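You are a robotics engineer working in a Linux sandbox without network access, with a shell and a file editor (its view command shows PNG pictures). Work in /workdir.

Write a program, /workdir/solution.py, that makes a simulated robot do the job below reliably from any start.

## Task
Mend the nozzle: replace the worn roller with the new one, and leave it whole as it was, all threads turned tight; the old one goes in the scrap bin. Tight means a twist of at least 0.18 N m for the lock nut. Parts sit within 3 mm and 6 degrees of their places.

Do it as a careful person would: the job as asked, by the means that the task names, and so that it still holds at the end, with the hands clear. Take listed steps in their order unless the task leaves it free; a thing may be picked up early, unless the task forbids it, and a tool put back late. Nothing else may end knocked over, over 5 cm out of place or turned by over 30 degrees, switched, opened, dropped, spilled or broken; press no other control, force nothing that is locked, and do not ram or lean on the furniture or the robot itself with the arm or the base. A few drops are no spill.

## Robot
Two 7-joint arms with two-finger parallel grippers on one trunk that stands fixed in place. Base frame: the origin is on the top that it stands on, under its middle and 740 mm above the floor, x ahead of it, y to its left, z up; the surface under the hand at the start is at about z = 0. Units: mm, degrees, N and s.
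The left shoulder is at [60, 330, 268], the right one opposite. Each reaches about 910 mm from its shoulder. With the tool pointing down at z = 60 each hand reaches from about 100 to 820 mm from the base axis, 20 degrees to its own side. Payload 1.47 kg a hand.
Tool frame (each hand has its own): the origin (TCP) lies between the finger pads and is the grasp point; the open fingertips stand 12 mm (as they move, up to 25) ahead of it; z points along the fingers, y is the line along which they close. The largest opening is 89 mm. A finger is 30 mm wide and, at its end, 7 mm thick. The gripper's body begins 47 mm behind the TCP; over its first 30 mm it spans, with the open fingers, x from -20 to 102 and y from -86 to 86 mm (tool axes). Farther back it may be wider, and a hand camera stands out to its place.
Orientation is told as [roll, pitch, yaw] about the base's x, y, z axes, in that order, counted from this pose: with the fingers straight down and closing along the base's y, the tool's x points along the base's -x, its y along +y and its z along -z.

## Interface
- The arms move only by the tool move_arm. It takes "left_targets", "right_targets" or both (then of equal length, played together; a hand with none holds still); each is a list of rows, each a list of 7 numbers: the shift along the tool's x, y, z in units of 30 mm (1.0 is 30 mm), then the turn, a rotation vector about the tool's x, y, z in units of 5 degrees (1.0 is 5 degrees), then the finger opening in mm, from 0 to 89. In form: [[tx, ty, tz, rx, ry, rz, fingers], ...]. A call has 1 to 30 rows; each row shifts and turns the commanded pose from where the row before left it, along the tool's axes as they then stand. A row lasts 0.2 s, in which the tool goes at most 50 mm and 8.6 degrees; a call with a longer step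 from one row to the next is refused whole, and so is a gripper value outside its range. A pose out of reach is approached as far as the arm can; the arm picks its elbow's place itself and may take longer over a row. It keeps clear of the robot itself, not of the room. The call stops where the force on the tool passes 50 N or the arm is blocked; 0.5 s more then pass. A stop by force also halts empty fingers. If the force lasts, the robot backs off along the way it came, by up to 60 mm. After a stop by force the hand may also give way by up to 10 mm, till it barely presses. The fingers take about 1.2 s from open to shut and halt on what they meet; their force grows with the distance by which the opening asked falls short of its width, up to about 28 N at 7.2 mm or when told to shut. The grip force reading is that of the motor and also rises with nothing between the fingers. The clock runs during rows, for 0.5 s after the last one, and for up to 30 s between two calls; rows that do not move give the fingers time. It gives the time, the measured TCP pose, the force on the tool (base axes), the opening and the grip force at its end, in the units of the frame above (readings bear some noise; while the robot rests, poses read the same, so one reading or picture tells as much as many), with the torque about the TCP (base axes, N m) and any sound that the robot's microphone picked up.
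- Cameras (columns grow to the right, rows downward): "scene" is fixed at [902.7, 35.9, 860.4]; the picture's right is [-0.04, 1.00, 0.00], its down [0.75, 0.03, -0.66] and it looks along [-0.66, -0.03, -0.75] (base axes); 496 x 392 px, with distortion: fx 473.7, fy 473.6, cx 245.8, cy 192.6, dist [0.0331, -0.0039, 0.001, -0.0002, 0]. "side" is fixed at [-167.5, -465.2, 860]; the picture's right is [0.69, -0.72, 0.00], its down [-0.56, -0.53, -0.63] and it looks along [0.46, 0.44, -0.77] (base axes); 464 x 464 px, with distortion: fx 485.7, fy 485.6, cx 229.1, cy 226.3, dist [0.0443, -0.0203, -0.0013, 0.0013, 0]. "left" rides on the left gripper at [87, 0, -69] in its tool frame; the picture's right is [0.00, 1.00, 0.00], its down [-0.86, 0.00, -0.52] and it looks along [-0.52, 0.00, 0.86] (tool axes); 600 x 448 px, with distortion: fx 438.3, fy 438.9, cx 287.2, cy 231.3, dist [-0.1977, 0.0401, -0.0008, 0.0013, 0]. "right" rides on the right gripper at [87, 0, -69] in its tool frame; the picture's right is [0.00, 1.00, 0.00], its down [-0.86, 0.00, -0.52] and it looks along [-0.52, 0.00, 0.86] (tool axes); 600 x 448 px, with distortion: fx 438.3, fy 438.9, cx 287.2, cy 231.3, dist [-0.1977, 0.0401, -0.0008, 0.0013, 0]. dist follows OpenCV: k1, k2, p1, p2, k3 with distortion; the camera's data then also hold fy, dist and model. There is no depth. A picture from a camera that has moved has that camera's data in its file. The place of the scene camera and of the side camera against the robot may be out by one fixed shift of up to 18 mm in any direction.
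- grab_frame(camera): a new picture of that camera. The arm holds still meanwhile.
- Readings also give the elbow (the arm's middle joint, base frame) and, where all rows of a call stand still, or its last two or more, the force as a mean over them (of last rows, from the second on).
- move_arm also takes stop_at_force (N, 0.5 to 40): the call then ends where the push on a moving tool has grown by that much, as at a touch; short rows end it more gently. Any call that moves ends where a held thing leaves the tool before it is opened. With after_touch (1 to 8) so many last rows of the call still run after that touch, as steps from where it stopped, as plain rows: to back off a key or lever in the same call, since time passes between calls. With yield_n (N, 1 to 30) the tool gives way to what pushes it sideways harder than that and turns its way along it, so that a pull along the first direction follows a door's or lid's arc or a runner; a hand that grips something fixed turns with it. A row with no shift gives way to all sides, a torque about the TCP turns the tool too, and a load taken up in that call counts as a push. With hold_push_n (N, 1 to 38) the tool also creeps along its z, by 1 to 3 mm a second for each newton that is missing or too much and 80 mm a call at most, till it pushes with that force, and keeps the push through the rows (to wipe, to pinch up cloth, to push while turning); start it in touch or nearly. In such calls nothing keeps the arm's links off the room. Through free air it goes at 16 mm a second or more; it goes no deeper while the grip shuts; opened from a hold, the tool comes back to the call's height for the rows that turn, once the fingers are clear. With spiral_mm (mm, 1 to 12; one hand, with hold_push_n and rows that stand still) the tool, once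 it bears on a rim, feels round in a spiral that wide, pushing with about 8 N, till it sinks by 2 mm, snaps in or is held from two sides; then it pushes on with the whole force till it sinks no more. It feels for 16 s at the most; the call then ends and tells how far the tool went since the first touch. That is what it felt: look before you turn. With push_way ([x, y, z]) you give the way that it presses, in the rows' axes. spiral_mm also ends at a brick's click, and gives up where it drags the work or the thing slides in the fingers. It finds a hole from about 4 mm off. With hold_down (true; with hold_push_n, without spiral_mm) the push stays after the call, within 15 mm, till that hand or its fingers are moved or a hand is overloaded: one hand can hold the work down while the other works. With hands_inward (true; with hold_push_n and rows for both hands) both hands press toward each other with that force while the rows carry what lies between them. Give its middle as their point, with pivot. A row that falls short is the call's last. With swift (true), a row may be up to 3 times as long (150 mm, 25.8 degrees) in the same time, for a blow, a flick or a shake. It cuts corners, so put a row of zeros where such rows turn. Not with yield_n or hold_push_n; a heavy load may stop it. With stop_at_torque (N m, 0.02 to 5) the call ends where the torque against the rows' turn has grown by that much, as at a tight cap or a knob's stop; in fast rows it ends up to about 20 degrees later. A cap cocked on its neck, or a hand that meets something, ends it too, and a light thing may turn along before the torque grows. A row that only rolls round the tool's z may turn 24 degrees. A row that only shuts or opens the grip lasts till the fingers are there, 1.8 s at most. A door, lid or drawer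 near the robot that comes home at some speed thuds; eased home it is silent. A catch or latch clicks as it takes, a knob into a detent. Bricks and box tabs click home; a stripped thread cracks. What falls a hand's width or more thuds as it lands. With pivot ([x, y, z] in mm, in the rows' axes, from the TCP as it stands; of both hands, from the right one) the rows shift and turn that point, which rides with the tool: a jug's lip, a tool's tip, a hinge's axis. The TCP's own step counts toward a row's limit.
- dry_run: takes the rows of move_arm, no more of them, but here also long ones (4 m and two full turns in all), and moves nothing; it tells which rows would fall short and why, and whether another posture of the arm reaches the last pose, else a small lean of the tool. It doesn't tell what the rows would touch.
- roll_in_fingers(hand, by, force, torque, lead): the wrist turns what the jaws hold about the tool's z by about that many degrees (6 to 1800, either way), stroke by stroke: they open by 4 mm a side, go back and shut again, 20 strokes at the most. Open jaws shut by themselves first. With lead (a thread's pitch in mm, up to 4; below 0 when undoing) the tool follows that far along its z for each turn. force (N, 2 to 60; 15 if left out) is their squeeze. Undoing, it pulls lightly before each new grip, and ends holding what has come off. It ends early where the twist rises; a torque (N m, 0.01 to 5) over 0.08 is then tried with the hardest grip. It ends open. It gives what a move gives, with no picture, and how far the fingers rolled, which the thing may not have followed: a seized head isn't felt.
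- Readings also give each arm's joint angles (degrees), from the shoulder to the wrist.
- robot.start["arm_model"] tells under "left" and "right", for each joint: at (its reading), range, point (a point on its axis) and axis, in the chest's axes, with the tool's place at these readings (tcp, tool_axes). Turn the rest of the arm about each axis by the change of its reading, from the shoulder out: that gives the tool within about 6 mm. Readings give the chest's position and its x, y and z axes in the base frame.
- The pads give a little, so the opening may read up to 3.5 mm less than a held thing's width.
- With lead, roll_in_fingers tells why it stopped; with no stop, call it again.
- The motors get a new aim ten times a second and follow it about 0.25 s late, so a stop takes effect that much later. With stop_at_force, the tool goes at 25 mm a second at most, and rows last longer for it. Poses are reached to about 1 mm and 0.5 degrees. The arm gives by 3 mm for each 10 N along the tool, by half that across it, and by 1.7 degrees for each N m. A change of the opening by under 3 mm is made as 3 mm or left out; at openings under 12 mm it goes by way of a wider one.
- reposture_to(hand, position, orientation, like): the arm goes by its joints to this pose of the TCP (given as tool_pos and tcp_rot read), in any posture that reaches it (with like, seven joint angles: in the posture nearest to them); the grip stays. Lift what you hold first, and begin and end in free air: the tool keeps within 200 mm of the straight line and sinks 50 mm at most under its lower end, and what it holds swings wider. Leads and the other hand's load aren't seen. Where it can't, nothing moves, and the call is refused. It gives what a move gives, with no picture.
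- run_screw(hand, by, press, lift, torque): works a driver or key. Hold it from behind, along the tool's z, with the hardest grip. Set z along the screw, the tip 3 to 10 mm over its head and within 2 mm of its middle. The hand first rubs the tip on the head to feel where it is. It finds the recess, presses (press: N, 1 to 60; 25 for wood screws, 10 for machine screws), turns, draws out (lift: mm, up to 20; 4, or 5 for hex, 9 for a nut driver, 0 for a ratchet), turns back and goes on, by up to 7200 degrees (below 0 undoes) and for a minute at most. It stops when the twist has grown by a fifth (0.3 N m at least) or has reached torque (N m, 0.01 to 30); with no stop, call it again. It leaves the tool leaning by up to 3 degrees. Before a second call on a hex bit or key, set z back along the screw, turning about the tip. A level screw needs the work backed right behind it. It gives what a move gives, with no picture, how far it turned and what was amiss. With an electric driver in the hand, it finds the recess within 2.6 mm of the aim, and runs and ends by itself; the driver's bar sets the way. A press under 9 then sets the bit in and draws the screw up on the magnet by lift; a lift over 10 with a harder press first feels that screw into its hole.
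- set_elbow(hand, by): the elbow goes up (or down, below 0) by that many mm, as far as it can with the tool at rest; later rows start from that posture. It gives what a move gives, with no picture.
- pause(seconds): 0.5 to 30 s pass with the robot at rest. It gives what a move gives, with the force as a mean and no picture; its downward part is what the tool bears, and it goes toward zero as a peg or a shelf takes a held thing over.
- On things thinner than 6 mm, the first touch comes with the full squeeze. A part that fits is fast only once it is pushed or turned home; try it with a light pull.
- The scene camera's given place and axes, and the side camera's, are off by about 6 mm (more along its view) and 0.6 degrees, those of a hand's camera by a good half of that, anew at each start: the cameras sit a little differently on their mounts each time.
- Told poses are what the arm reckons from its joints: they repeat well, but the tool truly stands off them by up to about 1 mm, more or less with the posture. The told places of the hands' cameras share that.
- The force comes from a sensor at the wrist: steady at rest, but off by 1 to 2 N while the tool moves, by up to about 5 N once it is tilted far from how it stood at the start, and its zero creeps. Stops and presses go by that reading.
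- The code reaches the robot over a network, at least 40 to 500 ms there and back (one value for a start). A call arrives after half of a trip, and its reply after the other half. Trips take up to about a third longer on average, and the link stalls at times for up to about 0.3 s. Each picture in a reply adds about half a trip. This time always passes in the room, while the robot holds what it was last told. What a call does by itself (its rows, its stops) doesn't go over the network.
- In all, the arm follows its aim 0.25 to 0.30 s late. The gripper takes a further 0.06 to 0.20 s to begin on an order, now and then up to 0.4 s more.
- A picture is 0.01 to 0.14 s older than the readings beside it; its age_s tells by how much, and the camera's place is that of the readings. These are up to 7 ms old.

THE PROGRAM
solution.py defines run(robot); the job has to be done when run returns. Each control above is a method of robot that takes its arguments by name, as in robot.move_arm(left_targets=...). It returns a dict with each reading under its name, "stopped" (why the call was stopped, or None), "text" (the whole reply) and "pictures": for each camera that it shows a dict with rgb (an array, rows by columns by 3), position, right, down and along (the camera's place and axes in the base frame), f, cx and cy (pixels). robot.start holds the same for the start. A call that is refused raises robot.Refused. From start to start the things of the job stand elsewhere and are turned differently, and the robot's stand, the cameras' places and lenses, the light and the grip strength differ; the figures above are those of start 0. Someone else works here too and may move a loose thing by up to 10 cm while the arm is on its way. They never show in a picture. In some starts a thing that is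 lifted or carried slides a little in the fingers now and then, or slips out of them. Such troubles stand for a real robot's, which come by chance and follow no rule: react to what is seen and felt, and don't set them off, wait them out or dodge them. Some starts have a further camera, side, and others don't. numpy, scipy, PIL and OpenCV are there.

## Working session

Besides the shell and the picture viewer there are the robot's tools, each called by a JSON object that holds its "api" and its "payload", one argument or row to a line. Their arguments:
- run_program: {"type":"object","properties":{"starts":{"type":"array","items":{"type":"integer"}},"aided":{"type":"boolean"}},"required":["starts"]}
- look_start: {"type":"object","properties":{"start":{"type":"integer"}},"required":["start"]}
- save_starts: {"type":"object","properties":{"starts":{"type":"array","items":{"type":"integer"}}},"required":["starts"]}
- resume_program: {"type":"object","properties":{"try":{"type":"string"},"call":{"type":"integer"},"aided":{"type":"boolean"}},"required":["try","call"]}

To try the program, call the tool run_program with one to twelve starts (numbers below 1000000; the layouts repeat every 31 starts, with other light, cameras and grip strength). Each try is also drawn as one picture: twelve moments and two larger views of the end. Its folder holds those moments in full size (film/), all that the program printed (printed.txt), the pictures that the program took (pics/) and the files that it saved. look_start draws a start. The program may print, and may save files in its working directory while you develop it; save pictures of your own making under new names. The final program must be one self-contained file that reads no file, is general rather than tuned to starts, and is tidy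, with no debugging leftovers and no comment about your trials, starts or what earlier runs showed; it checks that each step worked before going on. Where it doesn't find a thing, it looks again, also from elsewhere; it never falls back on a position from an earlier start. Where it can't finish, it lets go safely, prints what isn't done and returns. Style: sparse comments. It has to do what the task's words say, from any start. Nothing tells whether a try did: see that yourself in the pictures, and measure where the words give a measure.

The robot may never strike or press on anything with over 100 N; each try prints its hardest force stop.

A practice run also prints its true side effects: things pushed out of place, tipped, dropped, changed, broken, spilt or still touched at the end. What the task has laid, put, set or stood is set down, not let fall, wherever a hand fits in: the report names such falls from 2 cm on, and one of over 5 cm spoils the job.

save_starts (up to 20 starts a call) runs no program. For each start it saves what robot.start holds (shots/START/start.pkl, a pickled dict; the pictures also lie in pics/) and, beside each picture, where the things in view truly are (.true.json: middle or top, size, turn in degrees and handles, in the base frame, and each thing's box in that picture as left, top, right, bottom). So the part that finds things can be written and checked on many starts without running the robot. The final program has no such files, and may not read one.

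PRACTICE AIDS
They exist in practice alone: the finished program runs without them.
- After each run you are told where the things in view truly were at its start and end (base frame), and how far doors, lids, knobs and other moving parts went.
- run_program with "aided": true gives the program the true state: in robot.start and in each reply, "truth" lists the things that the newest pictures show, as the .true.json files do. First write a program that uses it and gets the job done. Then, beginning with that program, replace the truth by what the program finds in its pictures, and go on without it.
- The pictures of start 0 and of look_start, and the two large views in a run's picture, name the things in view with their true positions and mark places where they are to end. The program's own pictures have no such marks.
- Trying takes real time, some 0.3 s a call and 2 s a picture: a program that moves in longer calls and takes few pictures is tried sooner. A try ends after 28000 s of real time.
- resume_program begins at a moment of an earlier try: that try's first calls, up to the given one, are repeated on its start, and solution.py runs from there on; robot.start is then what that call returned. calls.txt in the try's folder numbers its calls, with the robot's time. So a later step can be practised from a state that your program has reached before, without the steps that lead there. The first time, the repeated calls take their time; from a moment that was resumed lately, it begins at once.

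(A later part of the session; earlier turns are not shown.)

```bash
cd /workdir; sed -n 1,360p src/job.py
```

```text
# ---------------------------------------------------------------- the job

NUT_GRIP = pose(-5, 0, 20) @ DOWN
STROKE_Z, TIGHT, TIGHT_ENOUGH, FALLEN = 73.5, 0.26, 0.21, 25
OVERVIEWS = (("right", -330, 180), ("left", 330, 180), ("left", 0, 180), ("left", 520, 180), ("right", -520, 180),
             ("right", -450, 90), ("right", -250, 270), ("left", 450, 270), ("left", 250, 90))

# Boxes are (x from, x to, y from, y to, top).
NOZZLE_BOXES = [(-130, 40, -137, 137, 20), (-107, -103, -124, 124, 52), (-33, -29, -124, 124, 52),
                (-107, -29, -124, -100, 52), (-107, -29, 100, 124, 52), (-29, 22, -112, 112, 37),
                (-22, 22, -128, -108, 50), (-22, 22, 108, 128, 50), (19, 85, -18, 18, 53),
                (-6, 6, -82, -70, STUD_TOP), (-6, 6, 70, 82, STUD_TOP)]
FIXED_BOXES = [(-60, 62, -50, 50, 900), (0, 122, 268, 392, 300), (0, 122, -392, -268, 300), (738, 999, -999, 999, 900)]
LEAFLET_STEPS = ((0, 30), (11, 60), (22, 100), (36, 150), (54, 200), (72, 265))


class Part:
    def __init__(self, name, find, shape, boxes, room, widths=None, stands=0.0, distance=280, pace=30):
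        self.name, self.find, self.shape, self.boxes, self.room = name, find, shape, boxes, room
        self.widths, self.stands, self.distance, self.pace = widths, stands, distance, pace
        self.place = self.view = None

    @property
    def footing(self):
        """The frame of its boxes, which stand upright however the part lies."""
        return self.place if lean(self.place) < FALLEN else pose(*self.place[:3, 3], heading(self.place))

    @property
    def middle(self):
        x0, x1, y0, y1, top = self.boxes[0]
        return self.footing @ pose((x0 + x1) / 2, (y0 + y1) / 2, top / 2)

    def hides(self, view, place):
        """Whether what shows at that place in the view is this part."""
        if self.place is None:
            return False
        point = view.onto(view.project(place[None, :3, 3]), self.middle[2, 3])
        return covers(self.footing, self.boxes[0], point)[0] < 4


def leaflet_boxes(foot, half_width, depth):
    return [(foot, (x, depth - x, -half_width, half_width, top)) for x, top in LEAFLET_STEPS]


def covers(frame, box, points):
    """How far each point is outside the box; below zero within it."""
    x, y, z = apply(inv(frame), points).T
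    return np.max([box[0] - x, x - box[1], box[2] - y, y - box[3], z - box[4]], axis=0)


def crossing(views, places):
    """The point nearest to the lines of sight to the places."""
    rays = [place[:3, 3] - view.frame[:3, 3] for view, place in zip(views, places)]
    across = [1.0001 * np.eye(3) - np.outer(ray, ray) / (ray @ ray) for ray in rays]
    return np.linalg.solve(sum(across), sum(a @ place[:3, 3] for a, place in zip(across, places)))


def roller_grip(offset, tilt=0.0, flip=0, height=15.0):
    """The camera looks along the roller from the end that the grip is offset toward."""
    return pose(pitch=tilt) @ pose(yaw=flip) @ pose(0, -offset, height, 90) @ DOWN


def stray_nut_grip(slant, yaw=0, pitch=-18, clearance=0.7):
    """A grip on a nut that lies at that slant, with the fingertips just above what it lies on."""
    offset = (2 if pitch < 0 else -3 - pitch / 7) if slant > 135 else -3
    tool = pose(yaw=yaw, pitch=pitch) @ pose(offset, 0, 21) @ DOWN
    tool = raised(tool, max(clearance - nut_height(slant) - apply(tool, outline(36))[:, 2].min(), 0))
    return pose(pitch=slant) @ tool


class Job:
    def __init__(self, robot):
        self.hands = {name: Hand(robot, name) for name in SHOULDERS}
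        self.troubles = (Setback, robot.Refused, np.linalg.LinAlgError)
        self.nozzle, self.bare = None, np.zeros(len(CELLS), bool)
        self.leaflet, self.blocked, self.failed_grips = [], [], []
        roller = [(-21, 21, -ROLLER_HALF, ROLLER_HALF, 21)], (-50, 50, -128, 128), (33, 45), 20.0
        self.plate = Part("sole plate", find_plate, plate_shape,
                          [(-111, -25, -124, 124, PLATE_Z), (-25, 19, -108, 108, SHELF_Z), (-7, 7, -19, 19, 54)],
                          (-121, 29, -134, 134), (11, 17), -DECK_Z)
        self.nuts = [Part("lock nut", find_nuts, nut_shape, [(-13, 13, -13, 13, 13)],
                          (-44, 44, -38, 38), (15, 28), NUT_STANDS, pace=14) for _ in range(2)]
        self.new = Part("new roller", find_new_roller, drum_shape, *roller)
        self.worn = Part("worn roller", find_worn_roller, worn_shape, *roller)
        self.bin = Part("scrap bin", find_bin, bin_shape, [(-BIN_X, BIN_X, -BIN_Y, BIN_Y, BIN_Z)],
                        (-BIN_X, BIN_X, -BIN_Y, BIN_Y), distance=400)
        self.parts = [self.plate, *self.nuts, self.new, self.worn, self.bin]

    # ---- room to move

    def hand_for(self, *places):
        return self.use(min(self.hands.values(), key=lambda hand: max(map(hand.stretch, places))))

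    def use(self, hand):
        for other in self.hands.values():
            if other is not hand:
                other.stand_by()
        return hand

    def others(self, but):
        return [part for part in self.parts if part is not but and part.place is not None]

    def obstacles(self, but=None):
        return ([(np.eye(4), box) for box in FIXED_BOXES] + [(self.nozzle, box) for box in NOZZLE_BOXES]
                + self.leaflet + [(part.footing, box) for part in self.others(but) for box in part.boxes])

    def gap(self, points, but=None):
        return min(covers(where, box, points).min() for where, box in self.obstacles(but))

    def cost(self, hand, frame, opening, but=None, margin=8.0):
        """Zero for a tool pose within reach and with a margin to everything around."""
        points = apply(frame, outline(opening))
        gap = self.gap(points, but)
        return max(margin - gap, 0) + 4 * max(-gap, -3 - points[:, 2].min(), 0) + hand.strain(frame)

    def spots(self, hand, part):
        """Free patches of table for the part, each with a penalty for being far off or not seen to be bare."""
        taken = self.obstacles(part) + self.blocked + [(other.footing, (*other.room, 99)) for other in self.others(part)]
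        free = np.all([covers(where, box, CELLS) > 0 for where, box in taken], axis=0)
        doubt = np.where(free, 6.0 * ~self.bare, 1e6).reshape(CELL_ROWS, -1)
        doubt[[0, -1]] = doubt[:, [0, -1]] = 1e6
        x0, x1, y0, y1 = part.room
        spots = []
        for yaw, size in ((0, (y1 - y0, x1 - x0)), (90, (x1 - x0, y1 - y0))):
            cost = cv2.boxFilter(doubt, -1, [round(side / CELL) | 1 for side in size], normalize=False).ravel()
            cost += np.linalg.norm(CELLS[:, :2] - part.middle[:2, 3], axis=1) + yaw
            for _ in range(20):
                cell = CELLS[cost.argmin()]
                spot = pose(*cell, yaw) @ pose(-(x0 + x1) / 2, 0, part.stands)
                spots += [(spot, cost.min() / 40)] * bool(cost.min() < 1e5 and hand.stretch(spot) < REACH)
                cost[np.linalg.norm(CELLS - cell, axis=1) < 60] = 1e6
        if not spots:
            raise Setback(f"there is no room to put the {part.name} down")
        return spots

    # ---- looking

    def overview(self):
        for name, y, yaw in OVERVIEWS:
            hand = self.use(self.hands[name])
            hand.travel(pose(365, y, 398, yaw, 9) @ DOWN, over=398, opening=89)
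            yield hand.snap()

    def outlooks(self, hand, part):
        """Poses that show the part's place along up to four clearly different, free lines of sight."""
        def trouble(frame):
            hidden = self.gap(apply(frame @ CAMERA, np.outer(np.arange(-90, -10, 5), [0, 0, 1]))
                              + part.middle[:3, 3] - (frame @ CAMERA)[:3, 3], part)
            return (20 * self.cost(hand, frame, 89, margin=25) + 20 * np.clip(10 - hidden, 0, 20)
                    + abs(hand.wrist_turn(frame)[0] - hand.wrist_turn(hand.aim)[0]))

        frames = [(outlook(part.middle, farther * part.distance, yaw, pitch), penalty) for yaw in range(0, 360, 15)
                  for farther, pitch, penalty in ((1, 8, 0), (1.4, 8, 250), (1, 30, 300), (1.2, 50, 350))]
        chosen = []
        for frame, _ in sorted(frames, key=lambda f: trouble(f[0]) + f[1]):
            if (all(lean(inv(frame @ CAMERA) @ other @ CAMERA) > 21 for other in chosen)
                    and self.cost(hand, frame, 89, margin=10) < 4):
                chosen.append(frame)
        return chosen[:4]

    def sightings(self, part, view):
        alike = [other for other in (*self.nuts, self.new) if part in self.nuts and other is not part]
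        return [place for place in part.find(view) if not any(other.hides(view, place) for other in alike)]

    def locate(self, part):
        """Measures the part from two sides; where it isn't any more, searches the whole table."""
        last, refuted = part.place, []
        if last is not None and self.measure(part):
            return part.place
        self.measure_leaflet()
        for view in self.overview():
            for place in self.sightings(part, view):
                log("hint", part.name, place)  #D
                if all(apart(place, other) > 40 for other in refuted):
                    part.place = place
                    if self.measure(part):
                        return part.place
                    refuted.append(place)
        part.place = last
        raise Setback(f"the {part.name} is not to be seen")

    def measure(self, part, again=True):
        hand, before = self.hand_for(part.place), part.place
        views, places = [], []
        for frame in self.outlooks(hand, part):
            hand.travel(frame, opening=89)
            view = hand.snap()
            found = self.sightings(part, view)
            if not found:
                log("unseen", part.name, hand)  #D
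                continue
            views, places = views[-1:] + [view], places[-1:] + [min(found, key=lambda place: apart(place, before))]
            if len(views) == 2:
                guesses = [pose(*(crossing(views, places) - place[:3, 3])) @ place for place in (*places, before)]
                fits = [fit(views, part.shape, guess, FREE if part in self.nuts else LEVEL) for guess in guesses]
                place, score = max(fits, key=lambda f: f[1] + 0.1 * (lean(inv(before) @ f[0]) < 20))
                if part in self.nuts and place[2, 3] < 16 and not 30 < lean(place) < 150:
                    place, score = settled_nut(views, place)
                log("loc", part.name, place, score, view)  #D
                drawn = place[0, 3] > LEAFLET_X + 20 and place[2, 3] > part.stands + 12
                if score > 0.55 and not drawn:
                    part.place, part.view = place, view
                    return True
        if again and places and apart(places[-1], before) > 40:
            part.place = places[-1]
            return self.measure(part, again=False)
        return False

    def measure_shell(self, hand):
        for yaw in (180, 150, 210):
            hand.travel(outlook(self.nozzle @ pose(-60, 0, RIM_Z), 270, yaw, 25), opening=89)
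            place, score = fit([hand.snap()], shell_shape, self.nozzle, FLAT)
            log("shell", place, score)  #D
            if score > 0.7:
                self.nozzle = place
                return
        raise Setback("the open nozzle is not to be seen")

    def measure_leaflet(self):
        """Until it is measured, the leaflet is taken to stand anywhere behind the nozzle."""
        hand = self.hand_for(self.nozzle)
        hand.travel(outlook(self.nozzle @ pose(170), 520, 180, 43), opening=89)
        for foot in find_leaflet(hand.snap(), self.nozzle):
            log("leaflet", foot, foot @ pose(96))  #D
            self.leaflet = leaflet_boxes(foot, 214, 196)

    def survey(self):
        sought, seen = (self.plate, self.bin, self.new), {}
        for count, view in enumerate(self.overview()):
            self.bare |= bare_table(view)
            seen.update({part: view for part in sought if part.find(view)})
            if count >= 2 and len(seen) == len(sought):
                break
        if self.plate not in seen:
            raise Setback("the nozzle is not to be seen")
        place = find_plate(seen.pop(self.plate))[0]
        self.nozzle = pose(*place[:2, 3], 0, heading(place))
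        for hand in self.hands.values():
            self.calibrate(self.use(hand))
        for part, view in seen.items():
            part.place = next(iter(part.find(view)), None)
        self.leaflet = leaflet_boxes(self.nozzle @ pose(115), 900, 500)
        self.plate.place, self.worn.place = self.nozzle, self.nozzle @ SEAT
        for nut, side in zip(self.nuts, (-1, 1)):
            nut.place = self.nozzle @ pose(0, side * STUD_Y, NUT_SEATED)
        return True

    def calibrate(self, hand):
        """Finds how the camera sits on the hand, from the sole plate seen all round."""
        middle = self.nozzle @ pose(-37, 0, 200)
        stop = hand.wrist_turn(middle)[1]
        frames = [pose(*middle[:3, 3], stop + turn) for turn in (90, 180, 270)]
        frames += [pose(*apply(self.nozzle, (-25, y, 140)), stop + 270) for y in (-60, 60)]
        views = []
        for frame in frames:
            hand.travel(frame @ DOWN, opening=89)
            views.append(hand.snap())
        place, score = fit(views, plate_shape, self.nozzle, (10, 10, 0.01, 0.01, 0.01, 2), (16, 10, 6, 3, 2), True)
        log("cal", hand.name, place, score, hand.eye.mount)  #D
        if score < 0.7:
            hand.eye.mount = np.eye(4)
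            raise Setback("the sole plate can't be measured")
        self.nozzle = place
        for view in views:
            self.bare |= bare_table(view)

    # ---- handling

    def best_grip(self, hand, part, grips, opening):
        """Of (grip, penalty) pairs, the grip that leaves the hand most room."""
        return min(grips, key=lambda g: self.cost(hand, part.place @ g[0], opening, part) + g[1])[0]

    def approach(self, hand, part, grip, opening):
        """Hovers over the grip and makes sure that the part is still there."""
        hand.travel(part.place @ grip @ pose(z=-HOVER), opening=opening)
        view = hand.snap()
        place, score = fit([view], part.shape, part.place, (3, 3, 3, 0.01, 0.01, 1))
        log("hover", part.name, place[:3, 3] - part.place[:3, 3], score)  #D
        if score < 0.45 or apart(place, part.place) > 6:
            raise Setback(f"the {part.name} has moved")
        camera = view.frame[2, 3]
        part.place = view.nearer(place, (camera - part.place[2, 3]) / (camera - place[2, 3]))

    def pick(self, hand, part, grip, opening, short=3.0):
        self.approach(hand, part, grip, opening)
        goal = part.place @ grip
        hand.move(goal, step=3, stop_at_force=4)
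        log("pick", part.name, hand, goal[2, 3])  #D
        if hand.tool[2, 3] > goal[2, 3] + short:
            raise Setback(f"the fingers can't get at the {part.name}")
        self.take(hand, part)

    def take(self, hand, part):
        hand.close_on(part.name, *part.widths)
        centred = pose(y=(inv(hand.tool) @ part.place)[1, 3])
        hand.load, hand.grip = part, inv(part.place) @ hand.tool @ centred

    def check_grip(self, hand, shape, slack):
        """Looks whether the load has slid or tipped in the fingers, and allows for it."""
        view = hand.snap()
        expected = view.tool @ inv(hand.grip)
        for tip in (0, -10, 10, -20, 20):
            guess = view.tool @ pose(z=18, pitch=tip) @ pose(z=-18) @ inv(hand.grip)
            place, score = fit([view], shape, guess, slack, (30, 16, 8, 4, 2))
            slid = inv(expected) @ place
            log("held", hand.load.name, slid, score)  #D
            if score > 0.4:
                if np.linalg.norm(slid[:3, 3]) > 2.5 or np.linalg.norm(turn_of(slid)) > 1.5:
                    hand.grip = inv(place) @ view.tool
                return view
        raise Setback(f"the {hand.load.name} doesn't sit right in the fingers")

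    def ways_down(self, hand, spot):
        """The poses that the load may take on a spot, each with a penalty."""
        part = hand.load
        if part in self.nuts and lean(part.place) > FALLEN:
            return self.ways_upright(hand, spot)
        step = 360 if part is self.plate else 15 if part in self.nuts else 180
        goals = [spot @ pose(yaw=yaw) for yaw in range(0, 360, step)]
        return [(goal, abs(hand.wrist_turn(goal @ hand.grip)[0] - hand.wrist_turn(hand.aim)[0]) / 90) for goal in goals]

    def ways_upright(self, hand, spot):
        """Slants from which a fallen nut settles nearer to upright. The arm tilts best sideways, far from the trunk."""
        ways = []
        for yaw, slant in itertools.product(range(0, 360, 30), (0, 13, 46, 90, 103, 180)):
            goal = at_height(spot, nut_height(slant)) @ pose(yaw=yaw, pitch=-slant)
            tool = goal @ hand.grip
            tilt = lean(tool @ DOWN)
            if tilt < 70:
                awkward = abs(abs(hand.wrist_turn(tool)[0] - 180) - 75) / 20 + max(280 - (tool @ pose(z=-247))[0, 3], 0) / 8
                next_grip = self.cost(hand, goal @ stray_nut_grip(slant), 36, hand.load, 15) if slant > FALLEN else 0
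                ways.append((goal, slant / 5 + next_grip + awkward * (0.3 + tilt / 60)))
        return ways

    def park(self, hand, stray=False):
        """Sets the load down on a free spot nearby."""
        part = hand.load
        for _ in range(3):
            ways = [(self.cost(hand, goal @ hand.grip, hand.bite + 7, part, 16 if stray else 8) + penalty + far, goal, spot)
                    for spot, far in self.spots(hand, part) for goal, penalty in self.ways_down(hand, spot)]
            cost, goal, spot = min(ways, key=lambda way: way[0])
            if stray:
                hand.carry_then_tilt(goal, part.stands + BIN_Z + 8)
            else:
                hand.carry(goal, self.headroom(hand, goal))
            gap = hand.lower(goal)
            log("park", part.name, gap, hand, goal, cost, lean(hand.tool @ DOWN), np.array(hand.read("joint angles")))  #D
            if gap < 10:
                return hand.release()
            self.blocked.append((spot, (*np.multiply(part.room, 0.5), 99)))
        raise Setback(f"the {part.name} can't be put down")

    def headroom(self, hand, goal):
        """The height at which the load clears the bin or, for a nut that stays close by, the nozzle."""
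        close_by = hand.load in self.nuts and max(apart(hand.held, self.nozzle), apart(goal, self.nozzle)) < 200
        return hand.load.stands + (PLATE_Z if close_by else BIN_Z) + 7

    def recover(self):
```

```bash
cd /workdir; sed -n 360,720p src/job.py
```

```text
    def recover(self):
        """Leaves both hands empty and above the work."""
        for hand in self.hands.values():
            if hand.load and hand.holds:
                with contextlib.suppress(*self.troubles):
                    self.park(hand, stray=hand.load in self.nuts)
            if hand.load and hand.holds:
                hand.move(at_height(hand.aim, 28), step=4, stop_at_force=4)
            if hand.load:
                hand.load.place, hand.load = at_height(hand.held, min(hand.held[2, 3], hand.load.stands + 20)), None
            if hand.opening == 0:
                hand.fingers(min(hand.width + 7, 89))
            if hand.aim[2, 3] < CLEAR_Z:
                hand.move(at_height(hand.aim, CLEAR_Z), step=5, stop_at_force=15)

    # ---- the nuts

    def stud(self, side, at=None):
        frame = self.nozzle @ pose(0, side * STUD_Y)
        return frame if at is None else pose(*at[:2, 3], 0, heading(frame))

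    def on_stud(self, nut, side):
        return apart(nut.place, self.stud(side)) < 5 and nut.place[2, 3] < NUT_LOOSE + 3

    def retake(self, hand, stud, yaw):
        """Opens, swings back above the plate's step and takes the nut afresh."""
        grip = stud @ pose(z=STROKE_Z, yaw=yaw) @ pose(-5) @ DOWN
        back = (hand.wrist_turn(hand.aim)[0] - hand.wrist_turn(grip)[0]) / 8
        rows = [[0] * 6, [0] * 6, [0, 0, hand.aim[2, 3] - STROKE_Z - 11, 0, 0, 0], [0] * 6]
        rows += [[0, 0, 0, 0, 0, back]] * 8 * (abs(back) > 1)
        if hand.play([row + [31] for row in rows], pivot=[-5, 0, 0]):
            raise Setback("the hand was held up over the lock nut")
        hand.go(grip, step=6)
        hand.close_on("lock nut", 22, 28)

    def turn(self, hand, angle, rows, sink=0.0, rest=0, **options):
        return hand.play([[0, 0, sink / rows, 0, 0, angle / rows, 0]] * rows + [[0] * 7] * rest,
                         pivot=[-5, 0, 0], **options)

    def reach_nut(self, hand, nut, side, yaw):
        nut.place = at_height(self.stud(side, nut.place), nut.place[2, 3])
        self.approach(hand, nut, pose(yaw=yaw) @ NUT_GRIP, 33)
        stud = self.stud(side, nut.place)
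        hand.move(stud @ pose(z=STROKE_Z + 1, yaw=yaw) @ pose(-5) @ DOWN, step=3, stop_at_force=4)
        if hand.tool[2, 3] > STROKE_Z + 4:
            raise Setback("the fingers can't get at the lock nut")
        hand.close_on(nut.name, *nut.widths)
        return stud

    def unscrew(self, hand, nut, side):
        stud = self.reach_nut(hand, nut, side, 90)
        strokes = round(2 * (NUT_LOOSE - nut.place[2, 3]))
        for stroke in range(26):
            if self.turn(hand, -180, 8, -0.5):
                raise Setback("the hand was held up while undoing the lock nut")
            if stroke >= strokes:
                nut.place = at_height(stud, NUT_LOOSE + 0.5)
                grip = inv(nut.place) @ hand.tool
                free = not hand.move(raised(hand.aim, 5), step=0.7, stop_at_force=3)
                log("pull", stroke, hand)  #D
                if free:
                    hand.load, hand.grip = nut, grip
                    return
            self.retake(hand, stud, 90)
        raise Setback("the lock nut won't come off")

    def pick_nut(self, hand, nut):
        nut.place = pose(*nut.place[:3, 3])
        grips = [(pose(yaw=yaw) @ NUT_GRIP, abs(wrapped(yaw - 270)) / 90) for yaw in range(0, 360, 15)]
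        self.pick(hand, nut, self.best_grip(hand, nut, grips, 36), 36)
        hand.grip = pose(yaw=-heading(hand.grip)) @ hand.grip

    def stray_grips(self, nut):
        """For a nut lying anyhow: its place with y across the wheel, a grip on it and that grip's penalty."""
        slant, (x, y, z) = lean(nut.place), nut.place[:3, 3]
        slant = 0 if slant < FALLEN else 180 if slant > 180 - FALLEN else slant
        on_table = z < nut_height(slant) + 4
        if slant % 180:
            yaws = [(math.degrees(math.atan2(*-nut.place[1::-1, 2])), turn) for turn in range(0, 360, 90)]
        else:
            yaws = [(yaw, 0) for yaw in range(0, 360, 15)]
        tilts = ((-18, 0 if slant else 7), (0, 4), (20, 6), (55, 12))
        for (yaw, turn), (pitch, penalty), clearance in itertools.product(yaws, tilts, [0.7] if on_table else [1, 4, 7]):
            place = pose(x, y, nut_height(slant) if on_table else z, yaw, -slant)
            yield place, stray_nut_grip(slant, turn, pitch, clearance), penalty + 4 * bool(turn) + clearance / 3

    def fetch_nut(self, nut):
        """Brings a stray nut into the open, and turns it as far upright as one grip allows."""
        def cost(hand, place, grip, penalty):
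            tool = place @ grip
            failures = sum(apart(tool, old) < 15 and np.linalg.norm(turn_of(inv(old) @ tool)) < 17 for old in self.failed_grips)
            return self.cost(hand, tool, 36, nut, 12) + penalty + 15 * failures + hand.stretch(tool) / 100

        if nut.place[0, 3] > LEAFLET_X - 20:
            self.measure_leaflet()
        ways = [(hand, *way) for way in self.stray_grips(nut) for hand in self.hands.values()]
        hand, nut.place, grip, _ = min(ways, key=lambda way: cost(*way))
        log("fetch", lean(nut.place), nut.place @ grip @ DOWN, cost(hand, nut.place, grip, 0))  #D
        self.use(hand).stand_by()
        hand.unwind(50)
        self.failed_grips.append(nut.place @ grip)
        self.pick(hand, nut, grip, 36, short=7)
        self.failed_grips.clear()
        if abs(hand.grip[2, 1]) > 0.5:
            spun = [pose(yaw=spin) @ hand.grip for spin in range(-60, 61, 5)]
            hand.grip = min(spun, key=lambda grip: lean(nut.place @ grip @ DOWN))
        self.park(hand, stray=True)

    def take_off_nut(self, nut, side):
        if self.locate(nut)[2, 3] < 25:
            return True
        if not self.on_stud(nut, side):
            return self.fetch_nut(nut)
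        hand = self.hand_for(nut.place)
        self.unscrew(hand, nut, side)
        self.park(hand)

    def set_on_stud(self, hand, nut, side):
        self.pick_nut(hand, nut)
        goal = self.stud(side) @ pose(z=NUT_LOOSE, yaw=270)
        hand.carry(goal, self.headroom(hand, goal))
        view = self.check_grip(hand, nut_shape, (4, 0.3, 3, 0.3, 5, 0.01))
        stud, score = fit([view], stud_shape, self.stud(side), FLAT)
        log("stud", stud[:2, 3] - self.stud(side)[:2, 3], score)  #D
        if score > 0.4:
            goal = self.stud(side, stud) @ pose(z=NUT_LOOSE, yaw=270)
        gap = hand.lower(goal)
        log("set", gap, hand)  #D
        if gap > 3:
            hand.play([[0] * 7] * 10, hold_push_n=6, spiral_mm=4)
            log("spiral", hand.held[2, 3] - goal[2, 3], hand)  #D
        if hand.held[2, 3] > goal[2, 3] + 3:
            raise Setback("the lock nut doesn't find its stud")
        nut.place, hand.load = goal, None
        hand.fingers(31)
        hand.go(raised(hand.aim, 25), step=12)

    def twist(self, hand):
        lever = (hand.tool[:3, 3] - apply(hand.tool, (-5, 0, 0))) / 1000
        return hand.read("torque")[2] + np.cross(lever, hand.force)[2]

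    def tighten(self, hand, nut, side):
        """Runs the nut down, then turns it on in small steps; gives the twist that it took."""
        stud = self.reach_nut(hand, nut, side, 270)
        for stroke in range(22):
            if self.turn(hand, 180, 8, 1.0 if stroke < 3 else 0.5, stop_at_torque=0.1):
                self.retake(hand, stud, 270)
                idle, twists = self.twist(hand), []
                for count in range(24):
                    self.turn(hand, 5, 2, rest=2)
                    twists.append(self.twist(hand) - idle)
                    if max(twists) > TIGHT or (count > 4 and max(twists) < 0.06):
                        break
                log("twists", stroke, idle, np.array(twists) * 100)  #D
                if max(twists) > TIGHT_ENOUGH:
                    hand.release()
                    return max(twists)
            self.retake(hand, stud, 270)
        raise Setback("the lock nut doesn't turn tight")

    def put_on_nut(self, nut, side):
        place = self.locate(nut)
        in_the_open = lean(place) < FALLEN and self.gap(place[None, :3, 3], nut) > 28
        if not in_the_open and not self.on_stud(nut, side):
            return self.fetch_nut(nut)
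        hand = self.hand_for(place, self.stud(side))
        if not self.on_stud(nut, side):
            self.set_on_stud(hand, nut, side)
        self.tighten(hand, nut, side)
        return self.locate(nut)[2, 3] < NUT_SEATED + 1.5

    # ---- the sole plate

    def pick_plate(self, hand, goal):
        grips = [pose(0, 0, 64.5, yaw) @ DOWN for yaw in (90, 270)]
        grips = [(grip, hand.strain(goal @ grip) + abs(hand.wrist_turn(goal @ grip)[0] - 180) / 90) for grip in grips]
        self.pick(hand, self.plate, self.best_grip(hand, self.plate, grips, 18), 18)

    def park_plate(self):
        hand = self.hand_for(self.plate.place)
        self.pick_plate(hand, min(self.spots(hand, self.plate), key=lambda spot: spot[1])[0])
        self.park(hand)

    def take_off_plate(self):
        place = self.locate(self.plate)
        if place[2, 3] < 10 - DECK_Z and lean(place) < 5:
            return True
        self.park_plate()

    def put_on_plate(self):
        place = self.locate(self.plate)
        if apart(place, self.nozzle) < 3 and abs(place[2, 3]) < 1.5 and lean(place) < 1.2:
            self.nozzle = pose(*place[:2, 3], 0, heading(place))
            return True
        if place[2, 3] > 20 - DECK_Z and apart(place, self.nozzle) < 200:
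            return self.park_plate()
        hand = self.hand_for(place, self.nozzle)
        self.measure_shell(hand)
        self.pick_plate(hand, self.nozzle)
        hand.carry(self.nozzle, 42)
        self.check_grip(hand, held_plate_shape, (0.5, 6, 5, 4, 0.5, 0.5))
        gap = hand.lower(self.nozzle, 4)
        log("plate", gap, hand)  #D
        if gap > 3:
            hand.play([[0] * 7] * 10, hold_push_n=7, spiral_mm=4)
            log("spiral", hand.held[2, 3], hand)  #D
        if hand.held[2, 3] > 3:
            raise Setback("the sole plate doesn't find its studs")
        hand.release()

    # ---- the rollers

    def feel_in(self, hand, goal):
        """Gets the fingers down between roller and walls; the torque tells which of them has landed on a rim."""
        for _ in range(10):
            hand.move(at_height(goal, RIM_Z + 19), step=3, stop_at_force=5, rest=2)
            force, torque = hand.force, np.array(hand.read("torque"))
            hand.move(at_height(goal, hand.tool[2, 3] - 5), step=2, rest=2)
            log("feel", hand)  #D
            side = np.sign((hand.read("torque") - torque) @ goal[:3, 0])
            if hand.force[2] - force[2] < 3:
                hand.move(goal, step=3, stop_at_force=10)
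                return
            hand.move(at_height(goal, hand.tool[2, 3] + 2.5))
            goal = goal @ pose(y=0.6 * side)
        raise Setback("the fingers can't get at the worn roller")

    def scrap_worn_roller(self):
        scrap, place = self.locate(self.bin), self.locate(self.worn)
        scrap = pose(*scrap[:2, 3], 0, wrapped(heading(scrap), 180))
        x, y, z = (inv(scrap) @ place)[:3, 3]
        if abs(x) < BIN_X - 20 and abs(y) < 35 and z < BIN_FLOOR + 30:
            return True
        hand = self.hand_for(place, scrap)
        grips = [(roller_grip(offset, 0, flip, 16), abs(offset) / 15) for offset in range(-60, 61, 15) for flip in (0, 180)]
        if covers(self.nozzle, (-103, -33, -40, 40, RIM_Z), place[None, :3, 3])[0] < 0:
            grip = min(grips, key=lambda g: hand.strain(place @ g[0]) + g[1])[0]
            self.approach(hand, self.worn, grip, 41)
            self.feel_in(hand, self.worn.place @ grip)
            self.take(hand, self.worn)
        else:
            self.pick(hand, self.worn, self.best_grip(hand, self.worn, grips, 52), 52, short=5)
        log("worn", hand)  #D
        goal = min((scrap @ pose(z=BIN_FLOOR + 20, yaw=yaw) for yaw in (0, 180)),
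                   key=lambda goal: abs(hand.wrist_turn(goal @ hand.grip)[0] - 180))
        hand.lift(105)
        self.check_grip(hand, worn_shape, (0.5, 0.5, 4, 8, 0.01, 0.5))
        hand.carry(goal, 105)
        self.check_grip(hand, worn_shape, (0.5, 0.5, 4, 8, 0.01, 0.5))
        gap = hand.lower(goal)
        log("bin", gap, hand)  #D
        if gap > 10:
            raise Setback("the worn roller doesn't go into the bin")
        hand.release()

    def put_in_new_roller(self):
        new, seat = self.new, self.nozzle @ SEAT
        place = self.locate(new)
        if np.linalg.norm(place[:3, 3] - seat[:3, 3]) < 3.5 and abs(place[:3, 1] @ seat[:3, 1]) > math.cos(0.03):
            return True
        square = squared(new.view, place)
        roll = turn_of(inv(place) @ square)[1]
        log("roll", roll)  #D
        hand = self.hand_for(place, seat)
        if abs(roll) < 4 and apart(place, seat) > 60:
            self.measure_shell(hand)
        tilt = roll if abs(roll) < 4 else np.clip(roll / 2, -15, 15)
        grips = [(roller_grip(offset, tilt, flip, 15 + abs(tilt) / 8), abs(offset - 30) / 20)
                 for offset in range(-75, 76, 15) for flip in (0, 180)]
        grip = self.best_grip(hand, new, grips, 52)
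        self.pick(hand, new, grip, 52, short=6)
        hand.grip = pose(pitch=-roll) @ hand.grip
        if hand.grip[1, 0] > 0:
            hand.grip = pose(yaw=180) @ hand.grip
        log("grip", hand.grip)  #D
        if abs(roll) < 4 and hand.grip[1, 3] < -10:
            self.insert(hand)
        else:
            self.park(hand)

    def insert(self, hand):
        """Sets one end block into its slot, holds it against the end wall and lays the other in."""
        seat = min((self.nozzle @ SEAT @ pose(yaw=yaw) for yaw in (0, 180)),
                   key=lambda seat: abs(hand.wrist_turn(seat @ hand.grip)[0] - 180))

        def slanted(push, depth, tilt):
            corner = pose(0, ROLLER_HALF + push, RIM_Z - SEAT[2, 3], roll=-tilt)
            return seat @ corner @ pose(0, -ROLLER_HALF, 15 - depth)

        hand.carry(slanted(-3.5, 0, 5), 100)
        self.check_grip(hand, drum_shape, (0.5, 6, 4, 4, 0.01, 0.5))
        gap = hand.lower(raised(slanted(-3.5, 8, 5), 5), 5)
        log("low end", gap + 5, hand)  #D
        if gap > -2:
            raise Setback("the new roller doesn't find its slot")
        hand.bear(slanted(-3.5, 8, 5), rest=2)
        idle = hand.force
        for push in np.arange(1.0, 15, 1.5):
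            hand.bear(slanted(push, 8, 5), step=1.5, rest=2)
            if (idle - hand.force) @ seat[:3, 1] > 6:
                break
        log("pushed", push, hand)  #D
        hand.bear(slanted(push, 8, 0), turn=1, step=3, stop_at_force=8, rest=2)
        log("level", hand)  #D
        hand.bear(slanted(push - 1, 13.5, 0), step=3, stop_at_force=12, rest=2)
        log("down", hand)  #D
        hand.release()

    # ---- the whole

    def steps(self):
        nuts = list(zip(self.nuts, (-1, 1), ("right", "left")))
        return [("looking the nozzle over", self.survey, ()),
                *[(f"taking off the {name} lock nut", self.take_off_nut, (nut, side)) for nut, side, name in nuts],
                ("taking off the sole plate", self.take_off_plate, ()),
                ("scrapping the worn roller", self.scrap_worn_roller, ()),
                ("putting in the new roller", self.put_in_new_roller, ()),
                ("putting back the sole plate", self.put_on_plate, ()),
                *[(f"tightening the {name} lock nut", self.put_on_nut, (nut, side)) for nut, side, name in nuts]]

    def achieve(self, step, arguments):
        """A step acts on what it sees, and is repeated till it reports its goal as reached."""
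        for _ in range(TRIES):
            try:
                if step(*arguments):
                    return True
            except self.troubles as trouble:
                print(f"Setback: {trouble}.")
                self.recover()
        return False

    def withdraw(self):
        for hand in self.hands.values():
            hand.deadline = math.inf
        self.recover()
        for hand in self.hands.values():
            with contextlib.suppress(*self.troubles):
                hand.stand_by()


def run(robot):
    job = Job(robot)
    steps = job.steps()
    try:
        while steps and job.achieve(*steps[0][1:]):
            mark(job, steps[0][0])  #D
            steps.pop(0)
    except OutOfTime:
        print("Out of time.")
    finally:
        job.withdraw()
    print("Not done: " + ", ".join(step[0] for step in steps) + "." if steps else "The nozzle is mended.")
```

```bash
cd /workdir; cat tools/drops.py; for s in 5; do echo "=== $s"; grep -v "^cal\|^elbow\|^pull\|^hover" runs/028_start$s/log.txt | sed 's/ F [-0-9 .]* T [-0-9 .]* w/ w/; s/lock nut/nut/g; s/stopped in row.*//' | cut -c1-170 | tail -60; done
```

```text
class Dropped(Exception): pass
def true_nuts(robot, tag):
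    out = {}
    for cam in ("scene", "side"):
        try: T = robot.grab_frame(camera=cam)["truth"]
        except Exception: continue
        for t in (T["things"] if isinstance(T, dict) else T):
            if t["name"] == "lock nut": out[tuple(t["centre"])] = t["tilt"]
    log("TRUE", tag, out)
def run(robot):
    robot = Counting(robot)
    job = Job(robot)
    rng = np.random.default_rng(int(abs(robot.start["left_tool_pos"][0]) * 10) + 1)
    def set_on_stud(hand, nut, side):
        job.pick_nut(hand, nut)
        goal = job.stud(side) @ pose(z=NUT_LOOSE, yaw=270)
        over = job.headroom(hand, goal)
        hand.lift(over)
        share = rng.uniform(0, 0.8)
        start = hand.held
        at = lambda s: pose(*(start[:3, 3] + s * (at_height(goal, over)[:3, 3] - start[:3, 3])), heading(start))
        if share > 0.1: hand.bear(at(share), step=14)
        hand.move(at(min(1, share + 0.3)) @ hand.grip, opening=34, step=14)
        raise Dropped
    job.set_on_stud = set_on_stud
    job.achieve(job.survey, ())
    job.measure_leaflet(); job.leaflet = leaflet_boxes(job.nozzle @ pose(115), 900, 500)
    order = list(zip(job.nuts, (-1, 1)))[::rng.choice([1, -1])]
    drops = 0
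    for nut, side in order:
        if drops >= 5: break
        job.achieve(job.take_off_nut, (nut, side)); mark(job, "off")
        while drops < 6:
            try:
                for n in range(9):
                    try: job.put_on_nut(nut, side)
                    except job.troubles as trouble:
                        print(f"Setback: {trouble}."); job.recover()
                    true_nuts(robot, "after")
                    if max(h.reply["t"] for h in job.hands.values()) > 1500: return job.withdraw()
                print("LOST"); break
            except Dropped:
                drops += 1
                job.recover(); robot.pause(seconds=4)
                true_nuts(robot, f"drop {drops}"); mark(job, "dropped")
    job.withdraw()
=== 5
unseen nut [l t586 p 382.2 130.4 215.9 w88.9]
unseen nut [l t588 p 382.3 95.9 216.1 w88.9]
unseen nut [l t600 p 384.6 24.2 222.6 w88.9]
unseen nut [l t604 p 343.2 -15.5 222.9 w88.9]
unseen nut [l t610 p 361.4 48.8 223.5 w88.9]
leaflet <471.7 86.6 0 / 0 0 -3.6> <567.5 80.7 0 / 0 0 -3.6>
hint nut <349.4 16.9 31.9 / -0.3 88.8 -91.1>
unseen nut [l t634 p 366.9 46 215.3 w88.9]
loc nut <352.8 15.2 50.4 / -8.8 88 -99.5> 0.94
fetch 88.07 <352.7 5.8 73.3 / 0 -18 89.3> 16.52
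pick nut [l t657 p 352.6 6.7 73.8 w35.6] 73.3
park nut 0.69 [l t680 p 338 -239.3 28.1 w25.2 STOP] <328 -256 13.2 / -0 -13 60> 10.59 57 (-5.4 84.1 67.1 105 -31 21.4 -69.4)
TRUE after {(330.0, -254.0, 9.0): 0, (352.0, -7.0, 46.0): 0}
loc nut <329.9 -253.3 12.1 / -0 0 0> 0.96
pick nut [r t708 p 329.9 -248.6 33 w35.6] 32.1
TRUE drop 5 {(343.0, 38.0, 47.0): 45, (352.0, -7.0, 46.0): 0}
== dropped 721.7 call 355
loc nut <341.8 36 50.9 / -38.5 86.7 -163.2> 0.62
fetch 87.39 <349.5 30.7 73.8 / 0 -18 145.4> 24.59
!! Setback: the nut has moved.
TRUE after {(343.0, 38.0, 47.0): 45, (352.0, -7.0, 46.0): 0}
loc nut <342.2 35.1 50.6 / 21.5 -7.3 -1.5> 0.68
fetch 0 <346.5 33.9 74.2 / 0 20 -15> 17.74
pick nut [l t764 p 348.8 34 82.1 w35.9 STOP] 74.24
!! Setback: the fingers can't get at the nut.
TRUE after {(343.0, 38.0, 47.0): 45, (352.0, -7.0, 46.0): 0}
loc nut <343.9 36.1 45 / 160.5 18.7 175.8> 0.72
fetch 153.22 <347.2 39.2 70.1 / 0 -18 -136.3> 35.72
!! Setback: the nut has moved.
TRUE after {(343.0, 38.0, 47.0): 45, (352.0, -7.0, 46.0): 0}
loc nut <341.4 36.1 48.3 / 159.9 83.6 39.8> 0.71
fetch 96.04 <349.1 49.5 66.3 / -0 55 60> 43
pick nut [l t800 p 354.6 59.5 75.3 w35.1 STOP] 66.28
!! Setback: the fingers can't get at the nut.
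TRUE after {(342.0, 38.0, 47.0): 45, (352.0, -7.0, 46.0): 0}
loc nut <341.7 35.7 49.7 / 153.7 16.3 178.3> 0.84
fetch 149.41 <342.6 37.1 74.4 / 0 20 58.7> 36.4
pick nut [l t825 p 345.8 42.1 82.1 w35.6 STOP] 74.43
!! Setback: the fingers can't get at the nut.
TRUE after {(342.0, 38.0, 47.0): 45, (352.0, -7.0, 46.0): 0}
loc nut <342.8 36.1 46.4 / 177.5 -31.2 58.8> 0.81
fetch 148.72 <334 42.6 69.2 / 0 55 143.9> 22.93
heldup [r t842 p 287.7 45.8 136.1 w35.9] <287.6 76.4 109.4 / 180 -55 -36.1> (-37.6 -40.5 111 122 -13.7 60.5 115.4)
!! Setback: the right hand was held up (out of reach).
TRUE after {(342.0, 38.0, 47.0): 45, (352.0, -7.0, 46.0): 0}
unwind [r t842 p 287.7 45.8 136.1 w35.9] (-37.6 -40.5 111 122 -13.7 60.5 115.4)
loc nut <341.7 36.4 49.2 / -171.1 -33.7 54.2> 0.79
fetch 145.26 <340.1 37 70.9 / 0 20 160> 27.6
pick nut [l t869 p 336.2 36.8 83.2 w35.9 STOP] 70.89
!! Setback: the fingers can't get at the nut.
TRUE after {(343.0, 38.0, 47.0): 45, (352.0, -7.0, 46.0): 0}
loc nut <341.8 36.5 48.4 / -176.7 -34.3 70.3> 0.74
fetch 145.56 <346.3 35.4 72.4 / 0 -18 166.2> 24.17
!! Setback: the nut has moved.
TRUE after {(343.0, 38.0, 47.0): 45, (352.0, -7.0, 46.0): 0}
loc nut <341.5 35.8 48.9 / 151.1 84 30.5> 0.72
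fetch 95.22 <346.2 43.9 67.9 / 0 -18 -120.5> 62.54
!! Setback: the nut has moved.
TRUE after {(343.0, 38.0, 47.0): 45, (352.0, -7.0, 46.0): 0}
!! LOST
```

```bash
cd /workdir; for s in 27 19; do echo "=== $s"; grep -v "^cal\|^elbow\|^pull\|^hover" runs/028_start$s/log.txt | sed 's/ F [-0-9 .]* T [-0-9 .]* w/ w/; s/lock nut/nut/g; s/stopped in row.*//' | cut -c1-170 | tail -42; done; grep -h leaflet runs/028*/log.txt | head -20
```

```text
=== 27
pick nut [r t905 p 354.9 57 72.5 w36.0 STOP] 69.96
!! Setback: the fingers missed the nut.
TRUE after {(352.0, 245.0, 46.0): 0, (339.0, 81.0, 46.0): 0}
loc nut <339 83.1 48.7 / 8.5 -14.1 1.6> 0.86
fetch 0 <342 83.1 69.7 / 0 0 180> 31.47
pick nut [l t941 p 341.2 81.8 77.3 w35.6 STOP] 69.67
!! Setback: the fingers can't get at the nut.
TRUE after {(352.0, 245.0, 46.0): 0, (339.0, 81.0, 46.0): 0}
loc nut <338.2 82.2 48.6 / -0.9 -0.2 -89> 0.94
fetch 0 <342.5 82.2 69.4 / 0 20 0> 35.83
pick nut [l t966 p 346.7 81.4 81.1 w36.0 STOP] 69.39
!! Setback: the fingers can't get at the nut.
TRUE after {(352.0, 245.0, 46.0): 0, (339.0, 81.0, 46.0): 0}
loc nut <338.9 83.6 50.1 / 12.3 -13.8 1.9> 0.85
fetch 0 <348.3 83.6 69.2 / 0 -18 180> 28.81
pick nut [l t991 p 354.5 83.3 79.2 w35.6 STOP] 69.19
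!! Setback: the fingers can't get at the nut.
TRUE after {(352.0, 245.0, 46.0): 0, (339.0, 81.0, 46.0): 0}
!! LOST
loc nut <351.1 245.8 48.9 / -1 0.1 -61.4> 0.97
park nut -0.02 [l t1138 p 381.1 360 30.8 w25.2 STOP] <384 356 12.1 / 0 0 45> 3.39 0.22 (-7.7 -2.1 2.4 159.2 -0.4 22.9 130.1)
loc nut <384.2 356.7 11.9 / -0 0 0> 0.91
== off 1147.6 call 511
loc nut <384.1 356.6 11.9 / -0 -0 0> 0.93
pick nut [l t1163 p 387.1 360.2 31.8 w36.0] 31.87
TRUE drop 5 {(482.0, 282.0, 9.0): 180, (339.0, 81.0, 46.0): 0}
== dropped 1174.2 call 527
loc nut <480.9 283.6 5.5 / -179.9 0.1 -180> 1
leaflet <524.3 127.5 0 / 0 0 0.9> <620.3 129 0 / 0 0 0.9>
fetch 180 <476.9 285.9 29.3 / 0 -18 -30> 5.23
pick nut [l t1208 p 476.8 284 29.4 w36.4] 29.27
park nut 3.27 [l t1240 p 415.9 386.2 25.8 w25.9 STOP] <416 364 13.4 / -180 -77 -90> 29.99 59 (-23.3 30.7 -12.2 125.5 51.4 78.4 -163.2)
TRUE after {(419.0, 370.0, 13.0): 90, (339.0, 81.0, 46.0): 0}
loc nut <417.1 367.3 12.9 / 178.8 89.2 85.7> 0.99
fetch 90.84 <416.6 358 31.6 / 0 -18 86.9> 3.58
pick nut [l t1264 p 417.6 358.1 32.5 w35.6] 31.62
park nut -0.58 [l t1286 p 407.6 384.9 26.6 w25.2 STOP] <408 368 13.2 / 0 -13 90> 4.89 59.7 (-26.4 30.2 -9.7 126.6 50.1 78 -163)
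TRUE after {(409.0, 370.0, 9.0): 0, (339.0, 81.0, 46.0): 0}
loc nut <407.3 369.8 12 / 0 -0 0> 0.96
pick nut [l t1309 p 407.4 375.3 32.8 w35.6] 31.97
TRUE drop 6 {(433.0, 346.0, 9.0): 180, (339.0, 81.0, 46.0): 0}
== dropped 1318.8 call 590
=== 19
unseen nut [r t1300 p 371.3 -121.9 215.3 w88.8]
unseen nut [r t1303 p 348.3 -98.3 216.3 w88.8]
unseen nut [r t1307 p 363.1 -154 215.8 w88.8]
leaflet <477.5 64.7 0 / 0 0 -2.6> <573.4 60.4 0 / 0 0 -2.6>
hint nut <358.1 -261.9 27.7 / -3.1 80.7 -55.4>
unseen nut [r t1314 p 390.2 -253 211.1 w88.8]
unseen nut [r t1317 p 382.2 -285.8 211.9 w88.8]
unseen nut [r t1321 p 366.9 -229.4 211.5 w88.8]
hint nut <355.9 -266.5 28 / -172 69.6 124>
hint nut <582.9 135.3 29.4 / -1.7 7.5 -5>
unseen nut [l t1373 p 562.7 60.6 316.6 w88.8]
unseen nut [l t1383 p 623 201.4 314.7 w88.8]
loc nut <545.1 142.8 108.1 / -2.5 7.6 -5.1> 0.33
!! Setback: the nut is not to be seen.
TRUE after {(352.0, 45.0, 46.0): 0, (355.0, -258.0, 15.0): 136}
unseen nut [r t1393 p 346.3 -97.6 213.9 w88.8]
unseen nut [r t1396 p 372.2 -122.4 215.4 w88.8]
unseen nut [r t1400 p 316 -107.2 215.3 w88.8]
unseen nut [r t1406 p 363.2 -153.9 215.5 w88.8]
leaflet <477.7 64.1 0 / 0 0 -2.3> <573.6 60.1 0 / 0 0 -2.3>
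hint nut <358.3 -261.5 28.4 / 7.2 81.3 -36.3>
unseen nut [r t1414 p 390.7 -252.5 211.3 w88.8]
unseen nut [r t1416 p 382 -285.1 212.5 w88.8]
unseen nut [r t1420 p 366.8 -229 211.8 w88.8]
hint nut <358.6 -267.6 27.8 / 178.7 81.5 22>
hint nut <355.9 -266.4 28.1 / -176.6 68.9 117.4>
hint nut <581.8 55.6 28.8 / 0.5 83.7 -155.8>
unseen nut [l t1466 p 620 122.5 313 w88.8]
loc nut <548.8 141.8 109.1 / 3.4 85.6 4.7> 0.49
unseen nut [l t1480 p 620.1 -12.2 315.7 w88.8]
unseen nut [l t1483 p 607.8 116.3 316.2 w88.8]
unseen nut [l t1492 p 608 252.9 316.6 w88.8]
loc nut <547.9 142.6 109.4 / -4.3 83 -8> 0.46
hint nut <582.7 135.2 29.5 / -2.2 7.8 -5>
unseen nut [l t1506 p 563.8 60.4 317.2 w88.8]
unseen nut [l t1515 p 622 202.2 316 w88.8]
loc nut <546 142 107.3 / 5.6 86.8 -164.9> 0.45
unseen nut [l t1522 p 595.1 171.3 315.5 w88.8]
loc nut <548.5 142.3 108.3 / 5 80.8 9.9> 0.45
unseen nut [l t1532 p 611 49.5 316.1 w88.8]
!! Setback: the nut is not to be seen.
TRUE after {(352.0, 45.0, 46.0): 0, (355.0, -258.0, 15.0): 136}
leaflet <488 100.4 0 / 0 0 -10.4> <582.5 83.1 0 / 0 0 -10.4>
leaflet <488.3 99.8 0 / 0 0 -10.3> <582.7 82.6 0 / 0 0 -10.3>
leaflet <488.4 99.2 0 / 0 0 -10.2> <582.9 82.1 0 / 0 0 -10.2>
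leaflet <461.3 -197.3 0 / 0 0 13.6> <554.6 -174.7 0 / 0 0 13.6>
leaflet <461.6 -198.9 -0 / 0 0 13.8> <554.9 -175.9 -0 / 0 0 13.8>
leaflet <462.1 -200.6 0 / 0 0 13.9> <555.3 -177.5 0 / 0 0 13.9>
leaflet <462.1 -203.9 0 / 0 0 13.3> <555.5 -181.8 0 / 0 0 13.3>
leaflet <477.7 64.9 0 / 0 0 -2.4> <573.6 60.9 0 / 0 0 -2.4>
leaflet <477 65.2 0 / 0 0 -2.6> <572.9 60.9 0 / 0 0 -2.6>
leaflet <476.9 63.9 0 / 0 0 -2.3> <572.8 60.1 0 / 0 0 -2.3>
leaflet <476.9 63.8 0 / 0 0 -2.3> <572.8 59.9 0 / 0 0 -2.3>
leaflet <477.2 64.2 0 / 0 0 -2.3> <573.2 60.3 0 / 0 0 -2.3>
leaflet <476.9 63.8 0 / 0 0 -2.4> <572.9 59.8 0 / 0 0 -2.4>
leaflet <476.8 65.2 0 / 0 0 -2.5> <572.7 61 0 / 0 0 -2.5>
leaflet <476.8 63.8 0 / 0 0 -2.3> <572.8 59.9 0 / 0 0 -2.3>
leaflet <477.5 64.7 0 / 0 0 -2.6> <573.4 60.4 0 / 0 0 -2.6>
leaflet <477.7 64.1 0 / 0 0 -2.3> <573.6 60.1 0 / 0 0 -2.3>
leaflet <417.3 85.7 0 / 0 0 -1.4> <513.3 83.3 0 / 0 0 -1.4>
leaflet <523.8 128.8 -0 / 0 0 0.8> <619.7 130.2 -0 / 0 0 0.8>
leaflet <524.3 127.5 0 / 0 0 0.9> <620.3 129 0 / 0 0 0.9>
```

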